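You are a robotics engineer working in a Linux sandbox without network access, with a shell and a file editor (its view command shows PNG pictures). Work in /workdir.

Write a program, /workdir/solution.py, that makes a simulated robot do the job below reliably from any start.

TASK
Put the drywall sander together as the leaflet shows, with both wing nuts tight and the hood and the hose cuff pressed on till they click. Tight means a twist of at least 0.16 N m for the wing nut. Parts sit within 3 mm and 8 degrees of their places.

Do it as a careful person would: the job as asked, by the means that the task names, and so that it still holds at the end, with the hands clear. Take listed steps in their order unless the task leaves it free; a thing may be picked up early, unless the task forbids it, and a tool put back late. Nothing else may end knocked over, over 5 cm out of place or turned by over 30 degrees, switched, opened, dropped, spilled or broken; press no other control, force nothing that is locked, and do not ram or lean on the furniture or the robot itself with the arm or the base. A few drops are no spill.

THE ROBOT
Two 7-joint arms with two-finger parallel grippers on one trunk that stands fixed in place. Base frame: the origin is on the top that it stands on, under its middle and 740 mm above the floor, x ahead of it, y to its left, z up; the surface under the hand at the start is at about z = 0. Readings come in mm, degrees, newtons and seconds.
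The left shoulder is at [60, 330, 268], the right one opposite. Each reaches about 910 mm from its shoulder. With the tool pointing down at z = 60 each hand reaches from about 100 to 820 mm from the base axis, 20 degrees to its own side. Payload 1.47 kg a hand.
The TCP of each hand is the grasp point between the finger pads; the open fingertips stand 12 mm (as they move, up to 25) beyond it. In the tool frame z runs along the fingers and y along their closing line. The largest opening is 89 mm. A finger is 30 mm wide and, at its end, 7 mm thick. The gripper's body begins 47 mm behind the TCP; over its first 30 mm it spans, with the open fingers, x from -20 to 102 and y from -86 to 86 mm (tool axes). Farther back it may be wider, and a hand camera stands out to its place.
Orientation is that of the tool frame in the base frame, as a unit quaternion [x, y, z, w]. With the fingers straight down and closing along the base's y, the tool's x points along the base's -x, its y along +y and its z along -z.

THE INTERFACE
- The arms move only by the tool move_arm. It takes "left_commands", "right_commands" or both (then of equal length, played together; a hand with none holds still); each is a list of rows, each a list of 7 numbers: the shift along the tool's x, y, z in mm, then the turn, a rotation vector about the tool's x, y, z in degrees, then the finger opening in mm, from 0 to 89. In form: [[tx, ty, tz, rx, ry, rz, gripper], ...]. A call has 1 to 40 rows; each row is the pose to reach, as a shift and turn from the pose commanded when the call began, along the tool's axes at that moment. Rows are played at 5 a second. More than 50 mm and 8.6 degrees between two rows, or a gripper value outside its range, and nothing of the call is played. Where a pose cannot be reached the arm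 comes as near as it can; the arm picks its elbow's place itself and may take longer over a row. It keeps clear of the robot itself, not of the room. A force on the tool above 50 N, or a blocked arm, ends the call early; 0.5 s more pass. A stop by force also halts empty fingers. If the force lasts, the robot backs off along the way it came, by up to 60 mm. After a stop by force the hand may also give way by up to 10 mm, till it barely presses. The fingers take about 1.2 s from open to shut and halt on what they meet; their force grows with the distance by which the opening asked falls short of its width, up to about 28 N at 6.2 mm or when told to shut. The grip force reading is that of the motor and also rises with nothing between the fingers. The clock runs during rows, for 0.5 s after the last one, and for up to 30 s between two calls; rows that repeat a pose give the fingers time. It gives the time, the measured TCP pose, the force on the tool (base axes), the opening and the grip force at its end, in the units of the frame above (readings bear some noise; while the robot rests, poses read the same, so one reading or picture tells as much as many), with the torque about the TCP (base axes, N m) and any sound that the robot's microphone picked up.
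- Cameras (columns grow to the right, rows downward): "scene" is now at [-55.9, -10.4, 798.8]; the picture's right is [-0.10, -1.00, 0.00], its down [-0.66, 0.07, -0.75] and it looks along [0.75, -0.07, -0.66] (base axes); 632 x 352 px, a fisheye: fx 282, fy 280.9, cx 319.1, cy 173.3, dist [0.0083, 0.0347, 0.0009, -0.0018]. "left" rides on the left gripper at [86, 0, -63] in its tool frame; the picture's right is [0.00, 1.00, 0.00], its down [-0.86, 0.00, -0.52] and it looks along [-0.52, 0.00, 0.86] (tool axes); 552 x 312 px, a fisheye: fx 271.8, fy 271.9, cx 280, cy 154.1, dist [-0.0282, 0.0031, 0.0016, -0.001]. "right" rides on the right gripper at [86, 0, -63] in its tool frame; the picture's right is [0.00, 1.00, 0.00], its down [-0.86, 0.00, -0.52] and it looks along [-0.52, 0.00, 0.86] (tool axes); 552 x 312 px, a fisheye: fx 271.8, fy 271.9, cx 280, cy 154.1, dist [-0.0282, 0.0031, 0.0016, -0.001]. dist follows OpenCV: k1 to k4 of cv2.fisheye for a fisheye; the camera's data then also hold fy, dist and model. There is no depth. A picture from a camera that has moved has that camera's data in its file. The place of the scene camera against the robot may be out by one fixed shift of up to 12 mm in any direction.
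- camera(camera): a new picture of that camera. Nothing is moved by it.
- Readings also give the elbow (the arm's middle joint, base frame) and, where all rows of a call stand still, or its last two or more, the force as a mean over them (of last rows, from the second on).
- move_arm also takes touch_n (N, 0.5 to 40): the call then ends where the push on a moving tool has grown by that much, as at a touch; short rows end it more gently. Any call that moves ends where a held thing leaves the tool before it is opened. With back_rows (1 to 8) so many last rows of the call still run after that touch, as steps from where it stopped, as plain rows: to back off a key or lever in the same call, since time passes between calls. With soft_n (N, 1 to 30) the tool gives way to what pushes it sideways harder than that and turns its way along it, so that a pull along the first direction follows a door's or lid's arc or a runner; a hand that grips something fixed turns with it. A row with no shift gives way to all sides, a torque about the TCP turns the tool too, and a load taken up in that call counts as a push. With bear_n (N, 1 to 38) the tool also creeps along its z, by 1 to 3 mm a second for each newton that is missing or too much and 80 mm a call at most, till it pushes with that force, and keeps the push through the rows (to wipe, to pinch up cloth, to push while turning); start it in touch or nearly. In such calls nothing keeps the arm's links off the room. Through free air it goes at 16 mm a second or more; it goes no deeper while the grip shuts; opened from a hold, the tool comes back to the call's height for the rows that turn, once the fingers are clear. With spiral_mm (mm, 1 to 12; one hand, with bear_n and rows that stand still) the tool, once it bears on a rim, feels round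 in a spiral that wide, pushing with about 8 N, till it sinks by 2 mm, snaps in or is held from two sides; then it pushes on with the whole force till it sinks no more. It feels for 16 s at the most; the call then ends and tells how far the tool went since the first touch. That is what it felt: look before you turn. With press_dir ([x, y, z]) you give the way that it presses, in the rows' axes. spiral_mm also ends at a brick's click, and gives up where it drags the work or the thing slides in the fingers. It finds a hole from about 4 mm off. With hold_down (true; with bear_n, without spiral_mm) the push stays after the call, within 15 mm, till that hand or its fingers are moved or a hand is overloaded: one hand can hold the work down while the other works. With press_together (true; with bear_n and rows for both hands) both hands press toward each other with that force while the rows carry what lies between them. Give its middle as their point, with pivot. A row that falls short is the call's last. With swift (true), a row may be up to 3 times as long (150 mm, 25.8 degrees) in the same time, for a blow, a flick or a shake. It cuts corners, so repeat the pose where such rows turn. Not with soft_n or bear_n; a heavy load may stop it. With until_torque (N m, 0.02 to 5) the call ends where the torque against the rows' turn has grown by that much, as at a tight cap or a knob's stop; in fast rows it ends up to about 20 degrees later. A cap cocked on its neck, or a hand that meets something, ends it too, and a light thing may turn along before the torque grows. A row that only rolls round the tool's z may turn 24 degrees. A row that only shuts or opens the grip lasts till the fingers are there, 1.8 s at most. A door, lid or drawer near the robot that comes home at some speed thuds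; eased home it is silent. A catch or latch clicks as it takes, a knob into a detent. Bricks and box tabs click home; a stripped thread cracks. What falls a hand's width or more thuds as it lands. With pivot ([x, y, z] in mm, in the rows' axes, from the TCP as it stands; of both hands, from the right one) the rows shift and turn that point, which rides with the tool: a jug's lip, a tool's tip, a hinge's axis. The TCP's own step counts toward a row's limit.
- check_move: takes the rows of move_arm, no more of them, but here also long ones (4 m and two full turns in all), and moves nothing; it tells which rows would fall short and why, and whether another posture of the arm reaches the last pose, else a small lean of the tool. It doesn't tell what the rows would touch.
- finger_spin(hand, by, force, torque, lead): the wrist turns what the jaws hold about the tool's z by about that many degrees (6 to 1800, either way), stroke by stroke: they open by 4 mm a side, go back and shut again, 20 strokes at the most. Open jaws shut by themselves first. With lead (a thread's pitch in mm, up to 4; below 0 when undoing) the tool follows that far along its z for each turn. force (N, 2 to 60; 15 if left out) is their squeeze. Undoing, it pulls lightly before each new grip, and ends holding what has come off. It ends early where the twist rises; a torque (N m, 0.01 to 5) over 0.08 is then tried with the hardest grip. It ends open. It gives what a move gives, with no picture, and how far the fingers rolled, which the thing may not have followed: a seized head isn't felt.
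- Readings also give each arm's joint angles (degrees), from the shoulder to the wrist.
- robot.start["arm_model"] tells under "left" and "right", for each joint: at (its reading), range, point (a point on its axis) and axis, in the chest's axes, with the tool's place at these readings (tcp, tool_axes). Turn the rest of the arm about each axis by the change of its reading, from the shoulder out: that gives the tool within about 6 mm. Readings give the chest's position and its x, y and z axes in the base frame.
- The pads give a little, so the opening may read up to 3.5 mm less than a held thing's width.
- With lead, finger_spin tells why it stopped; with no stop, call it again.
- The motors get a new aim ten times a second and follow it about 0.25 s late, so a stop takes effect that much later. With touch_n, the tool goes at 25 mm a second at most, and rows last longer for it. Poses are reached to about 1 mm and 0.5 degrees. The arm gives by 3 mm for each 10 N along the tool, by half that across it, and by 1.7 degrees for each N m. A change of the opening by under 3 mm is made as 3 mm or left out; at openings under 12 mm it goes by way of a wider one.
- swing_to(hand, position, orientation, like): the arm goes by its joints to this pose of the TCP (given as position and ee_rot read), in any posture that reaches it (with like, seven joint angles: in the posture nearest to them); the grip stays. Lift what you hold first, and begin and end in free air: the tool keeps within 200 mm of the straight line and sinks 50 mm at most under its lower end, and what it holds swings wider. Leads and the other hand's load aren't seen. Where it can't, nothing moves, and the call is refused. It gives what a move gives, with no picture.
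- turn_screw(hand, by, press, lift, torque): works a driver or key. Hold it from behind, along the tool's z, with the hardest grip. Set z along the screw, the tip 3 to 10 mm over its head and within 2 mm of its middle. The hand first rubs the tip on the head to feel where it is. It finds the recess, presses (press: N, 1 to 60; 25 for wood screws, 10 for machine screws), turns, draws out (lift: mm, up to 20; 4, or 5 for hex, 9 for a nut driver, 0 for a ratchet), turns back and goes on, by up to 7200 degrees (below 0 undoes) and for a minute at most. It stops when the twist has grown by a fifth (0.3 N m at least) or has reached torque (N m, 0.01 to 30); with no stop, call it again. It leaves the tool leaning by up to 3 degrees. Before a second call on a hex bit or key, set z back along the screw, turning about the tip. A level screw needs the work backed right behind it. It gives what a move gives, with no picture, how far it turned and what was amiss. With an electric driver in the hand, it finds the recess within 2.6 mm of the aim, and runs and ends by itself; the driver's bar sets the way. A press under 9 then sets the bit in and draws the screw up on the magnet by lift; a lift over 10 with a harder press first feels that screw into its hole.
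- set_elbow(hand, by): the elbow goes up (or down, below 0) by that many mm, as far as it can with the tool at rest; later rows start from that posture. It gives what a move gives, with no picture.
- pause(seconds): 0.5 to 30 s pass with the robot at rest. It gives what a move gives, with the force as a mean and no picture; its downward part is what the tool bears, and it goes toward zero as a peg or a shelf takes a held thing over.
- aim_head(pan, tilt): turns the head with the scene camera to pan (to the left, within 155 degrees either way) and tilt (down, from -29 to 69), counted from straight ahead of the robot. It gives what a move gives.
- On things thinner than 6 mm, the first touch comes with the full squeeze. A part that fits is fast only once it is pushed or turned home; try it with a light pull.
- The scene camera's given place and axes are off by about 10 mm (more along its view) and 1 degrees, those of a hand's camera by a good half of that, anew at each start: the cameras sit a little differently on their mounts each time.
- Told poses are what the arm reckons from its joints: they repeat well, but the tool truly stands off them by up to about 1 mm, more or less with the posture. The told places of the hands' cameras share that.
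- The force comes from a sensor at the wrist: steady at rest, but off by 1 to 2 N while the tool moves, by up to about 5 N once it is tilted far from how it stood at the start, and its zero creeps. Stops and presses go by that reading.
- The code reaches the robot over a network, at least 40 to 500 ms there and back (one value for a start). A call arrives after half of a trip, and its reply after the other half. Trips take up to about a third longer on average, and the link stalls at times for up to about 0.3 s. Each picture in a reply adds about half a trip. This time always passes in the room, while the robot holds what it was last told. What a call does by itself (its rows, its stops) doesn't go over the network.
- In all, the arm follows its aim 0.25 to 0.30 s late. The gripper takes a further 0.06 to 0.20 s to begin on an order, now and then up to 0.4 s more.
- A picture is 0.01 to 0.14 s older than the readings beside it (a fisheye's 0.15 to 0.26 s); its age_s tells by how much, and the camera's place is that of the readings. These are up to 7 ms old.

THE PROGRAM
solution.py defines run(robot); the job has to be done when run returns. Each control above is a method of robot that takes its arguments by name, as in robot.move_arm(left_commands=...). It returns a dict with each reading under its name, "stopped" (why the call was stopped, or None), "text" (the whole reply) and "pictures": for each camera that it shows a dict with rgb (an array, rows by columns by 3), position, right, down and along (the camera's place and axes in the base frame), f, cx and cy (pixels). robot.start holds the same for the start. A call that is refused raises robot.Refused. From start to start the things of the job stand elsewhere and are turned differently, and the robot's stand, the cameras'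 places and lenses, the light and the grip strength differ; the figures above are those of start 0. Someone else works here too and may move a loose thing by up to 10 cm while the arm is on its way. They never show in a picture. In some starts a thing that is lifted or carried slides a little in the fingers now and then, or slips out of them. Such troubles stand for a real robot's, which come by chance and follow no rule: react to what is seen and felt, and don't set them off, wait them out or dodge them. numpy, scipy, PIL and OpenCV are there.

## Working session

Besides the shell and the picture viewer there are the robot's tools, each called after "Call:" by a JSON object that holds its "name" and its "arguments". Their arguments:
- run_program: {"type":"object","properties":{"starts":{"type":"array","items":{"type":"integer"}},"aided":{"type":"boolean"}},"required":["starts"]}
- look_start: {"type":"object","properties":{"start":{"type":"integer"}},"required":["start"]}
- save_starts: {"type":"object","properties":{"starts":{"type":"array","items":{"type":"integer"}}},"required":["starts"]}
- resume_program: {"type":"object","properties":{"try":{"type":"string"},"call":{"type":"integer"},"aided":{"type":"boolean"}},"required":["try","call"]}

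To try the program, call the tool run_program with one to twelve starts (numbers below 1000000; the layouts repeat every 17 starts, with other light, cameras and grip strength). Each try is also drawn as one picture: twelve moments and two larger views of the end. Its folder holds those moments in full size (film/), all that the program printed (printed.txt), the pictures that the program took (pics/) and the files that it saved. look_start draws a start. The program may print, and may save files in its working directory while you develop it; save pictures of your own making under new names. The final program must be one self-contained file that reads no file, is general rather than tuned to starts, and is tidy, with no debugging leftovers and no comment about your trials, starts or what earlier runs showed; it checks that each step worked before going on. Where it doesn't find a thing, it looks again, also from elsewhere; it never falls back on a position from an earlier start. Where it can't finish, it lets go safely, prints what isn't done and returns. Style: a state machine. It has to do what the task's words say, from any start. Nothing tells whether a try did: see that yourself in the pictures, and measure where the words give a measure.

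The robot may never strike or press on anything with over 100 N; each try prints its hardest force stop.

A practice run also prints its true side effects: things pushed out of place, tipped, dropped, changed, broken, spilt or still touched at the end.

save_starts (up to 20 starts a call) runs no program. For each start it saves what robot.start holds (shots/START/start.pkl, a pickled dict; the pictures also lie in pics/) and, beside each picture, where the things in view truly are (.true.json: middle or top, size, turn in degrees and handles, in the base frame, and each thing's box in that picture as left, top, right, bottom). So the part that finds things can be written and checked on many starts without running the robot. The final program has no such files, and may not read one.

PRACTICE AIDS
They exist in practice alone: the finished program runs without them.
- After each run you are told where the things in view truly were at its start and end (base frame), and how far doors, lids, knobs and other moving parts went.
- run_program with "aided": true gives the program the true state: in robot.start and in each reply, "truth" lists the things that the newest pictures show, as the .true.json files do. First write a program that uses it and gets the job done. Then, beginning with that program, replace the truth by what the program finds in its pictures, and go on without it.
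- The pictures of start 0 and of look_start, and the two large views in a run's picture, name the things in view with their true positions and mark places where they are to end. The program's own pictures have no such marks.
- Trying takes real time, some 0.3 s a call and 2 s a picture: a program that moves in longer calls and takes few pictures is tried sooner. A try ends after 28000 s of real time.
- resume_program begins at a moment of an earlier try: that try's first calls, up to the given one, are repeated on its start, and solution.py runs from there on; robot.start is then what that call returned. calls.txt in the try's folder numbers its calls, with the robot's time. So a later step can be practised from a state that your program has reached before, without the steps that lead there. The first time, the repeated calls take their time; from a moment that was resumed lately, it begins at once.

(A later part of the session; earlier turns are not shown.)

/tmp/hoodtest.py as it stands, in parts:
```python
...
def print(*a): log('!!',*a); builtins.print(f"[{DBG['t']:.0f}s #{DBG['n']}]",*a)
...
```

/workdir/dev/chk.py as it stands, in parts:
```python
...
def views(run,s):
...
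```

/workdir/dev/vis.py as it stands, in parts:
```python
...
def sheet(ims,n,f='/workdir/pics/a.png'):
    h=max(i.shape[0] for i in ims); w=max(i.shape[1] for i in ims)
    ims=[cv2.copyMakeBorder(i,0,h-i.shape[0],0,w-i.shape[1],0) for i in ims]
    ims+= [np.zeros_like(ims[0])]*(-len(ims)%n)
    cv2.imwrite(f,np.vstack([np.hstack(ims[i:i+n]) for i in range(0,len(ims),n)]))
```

View /workdir/pics/chk5.png

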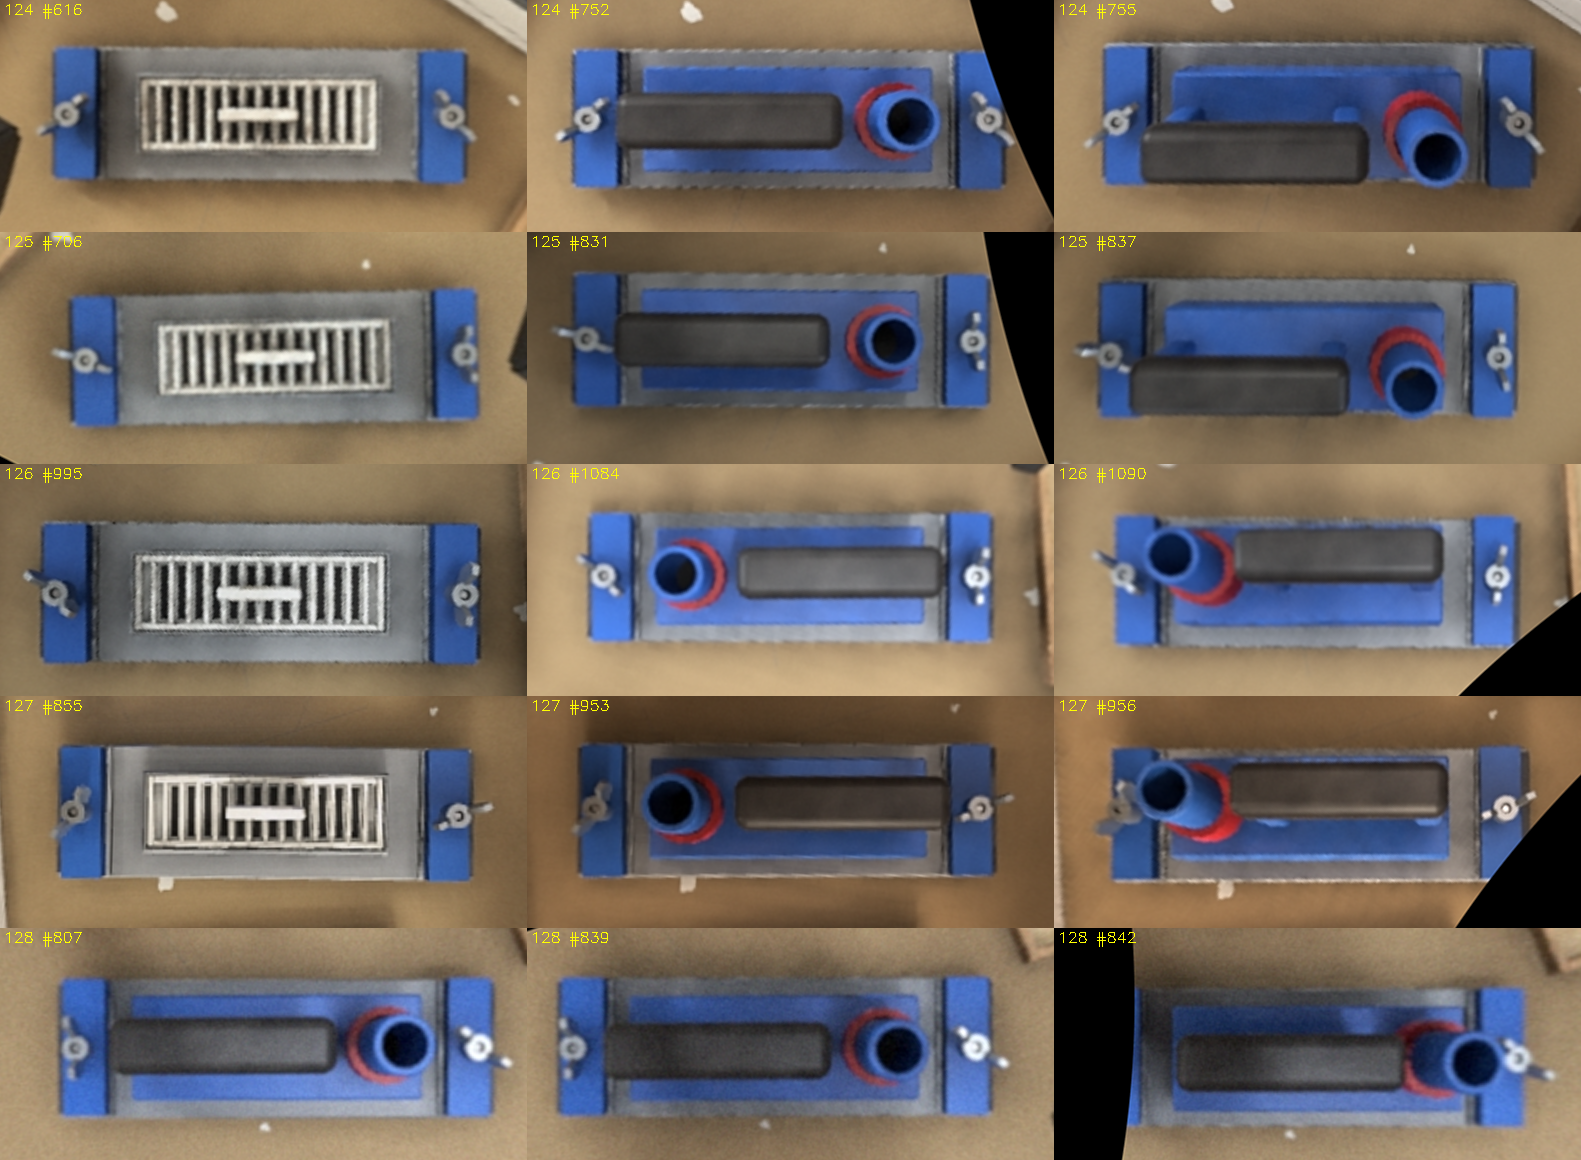

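View /workdir/pics/chk6.png

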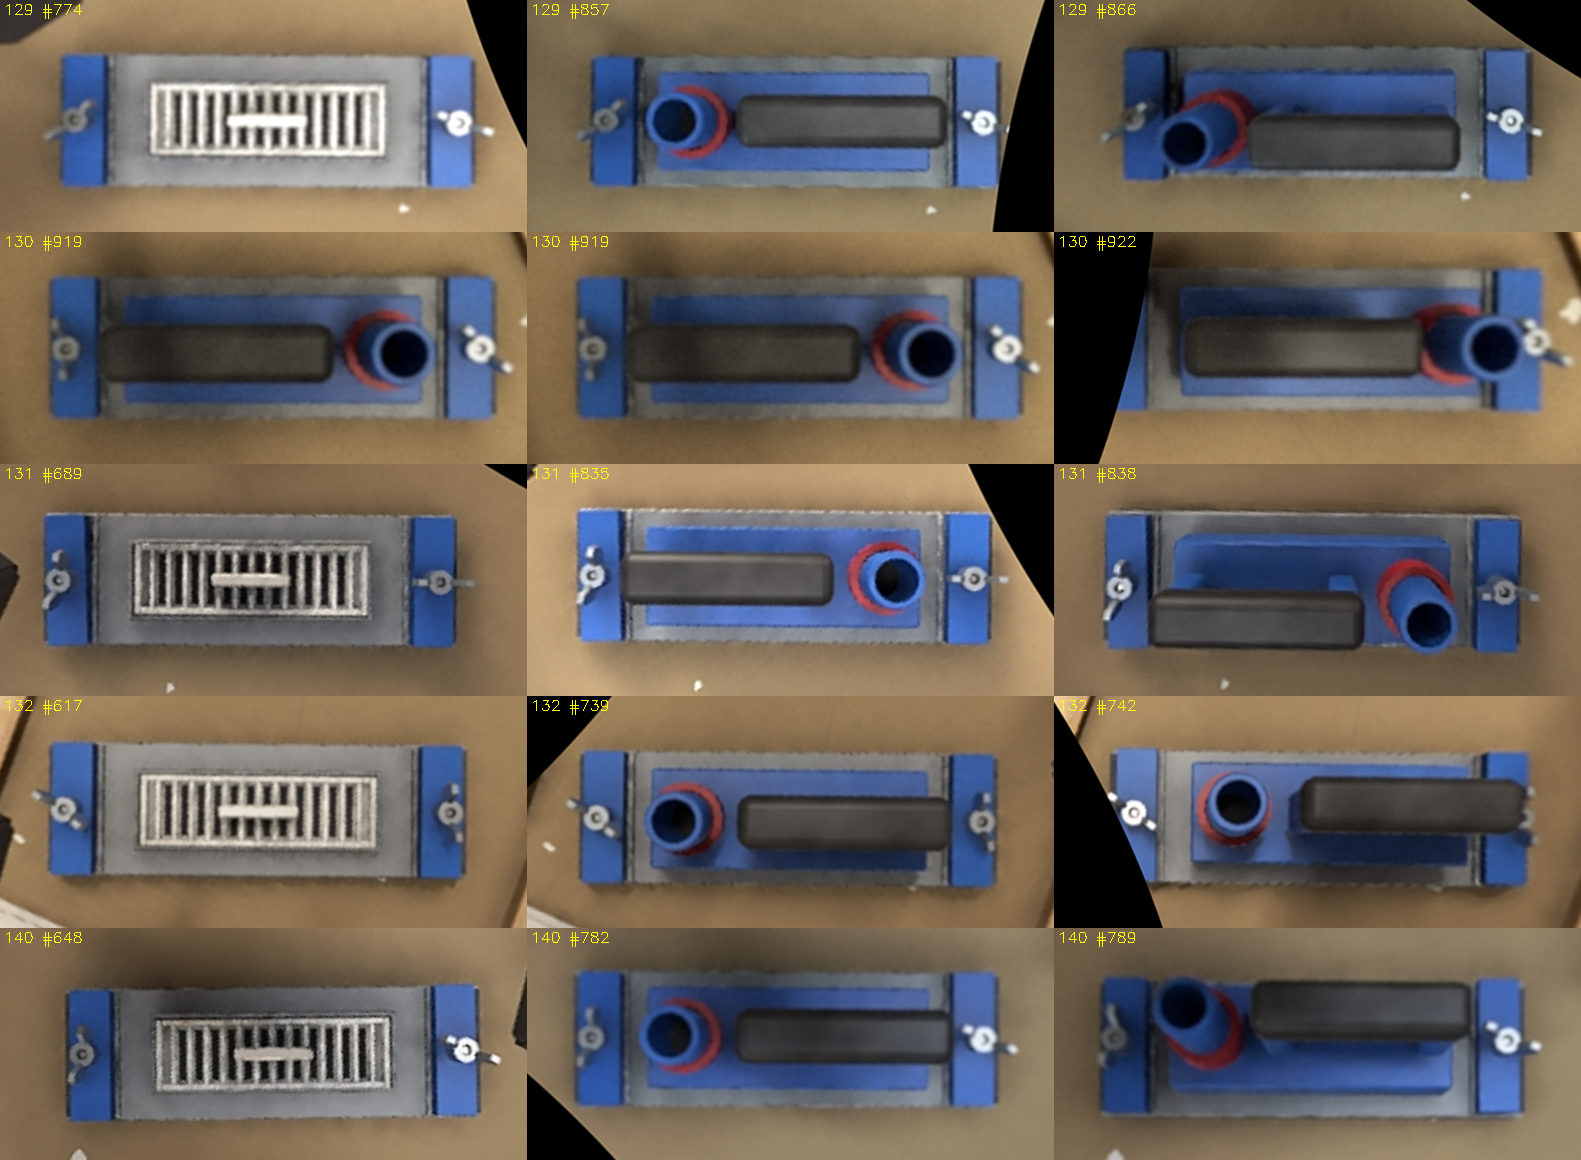

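```bash
cd /workdir/dev; python3 - <<'E'
import chk,vis,numpy as np
v=chk.views('055',130)
print([p['n'] for p,im in v])
ims=[im for p,im in v][-9:]
vis.sheet(ims,3)
E
cd ..; cmp solution.py runs/055_start130/solution.py && echo "solution.py = batch 055"
```

```text
[39, 54, 61, 79, 86, 115, 123, 176, 179, 211, 214, 328, 331, 522, 526, 669, 675, 711, 715, 808, 811, 919, 922]
solution.py = batch 055
```

View /workdir/pics/a.png

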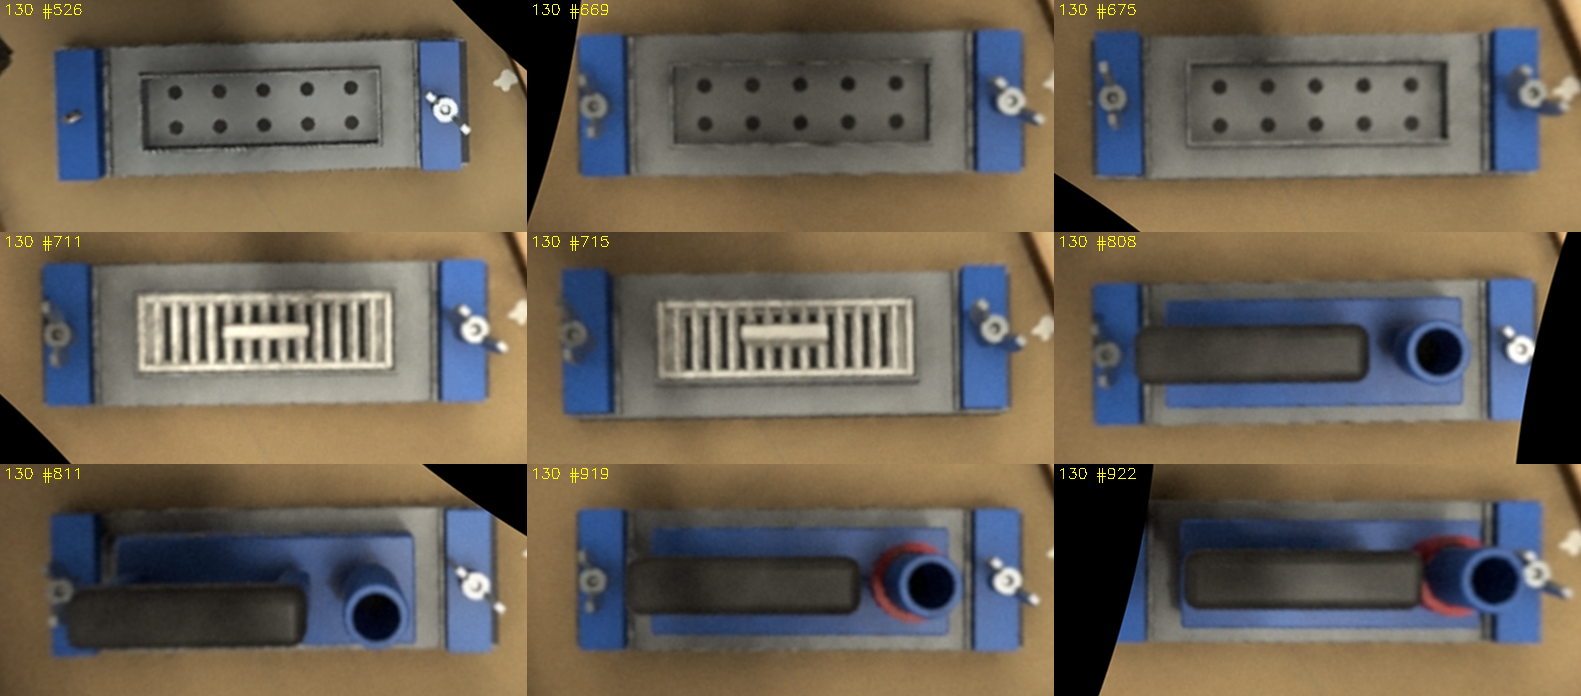

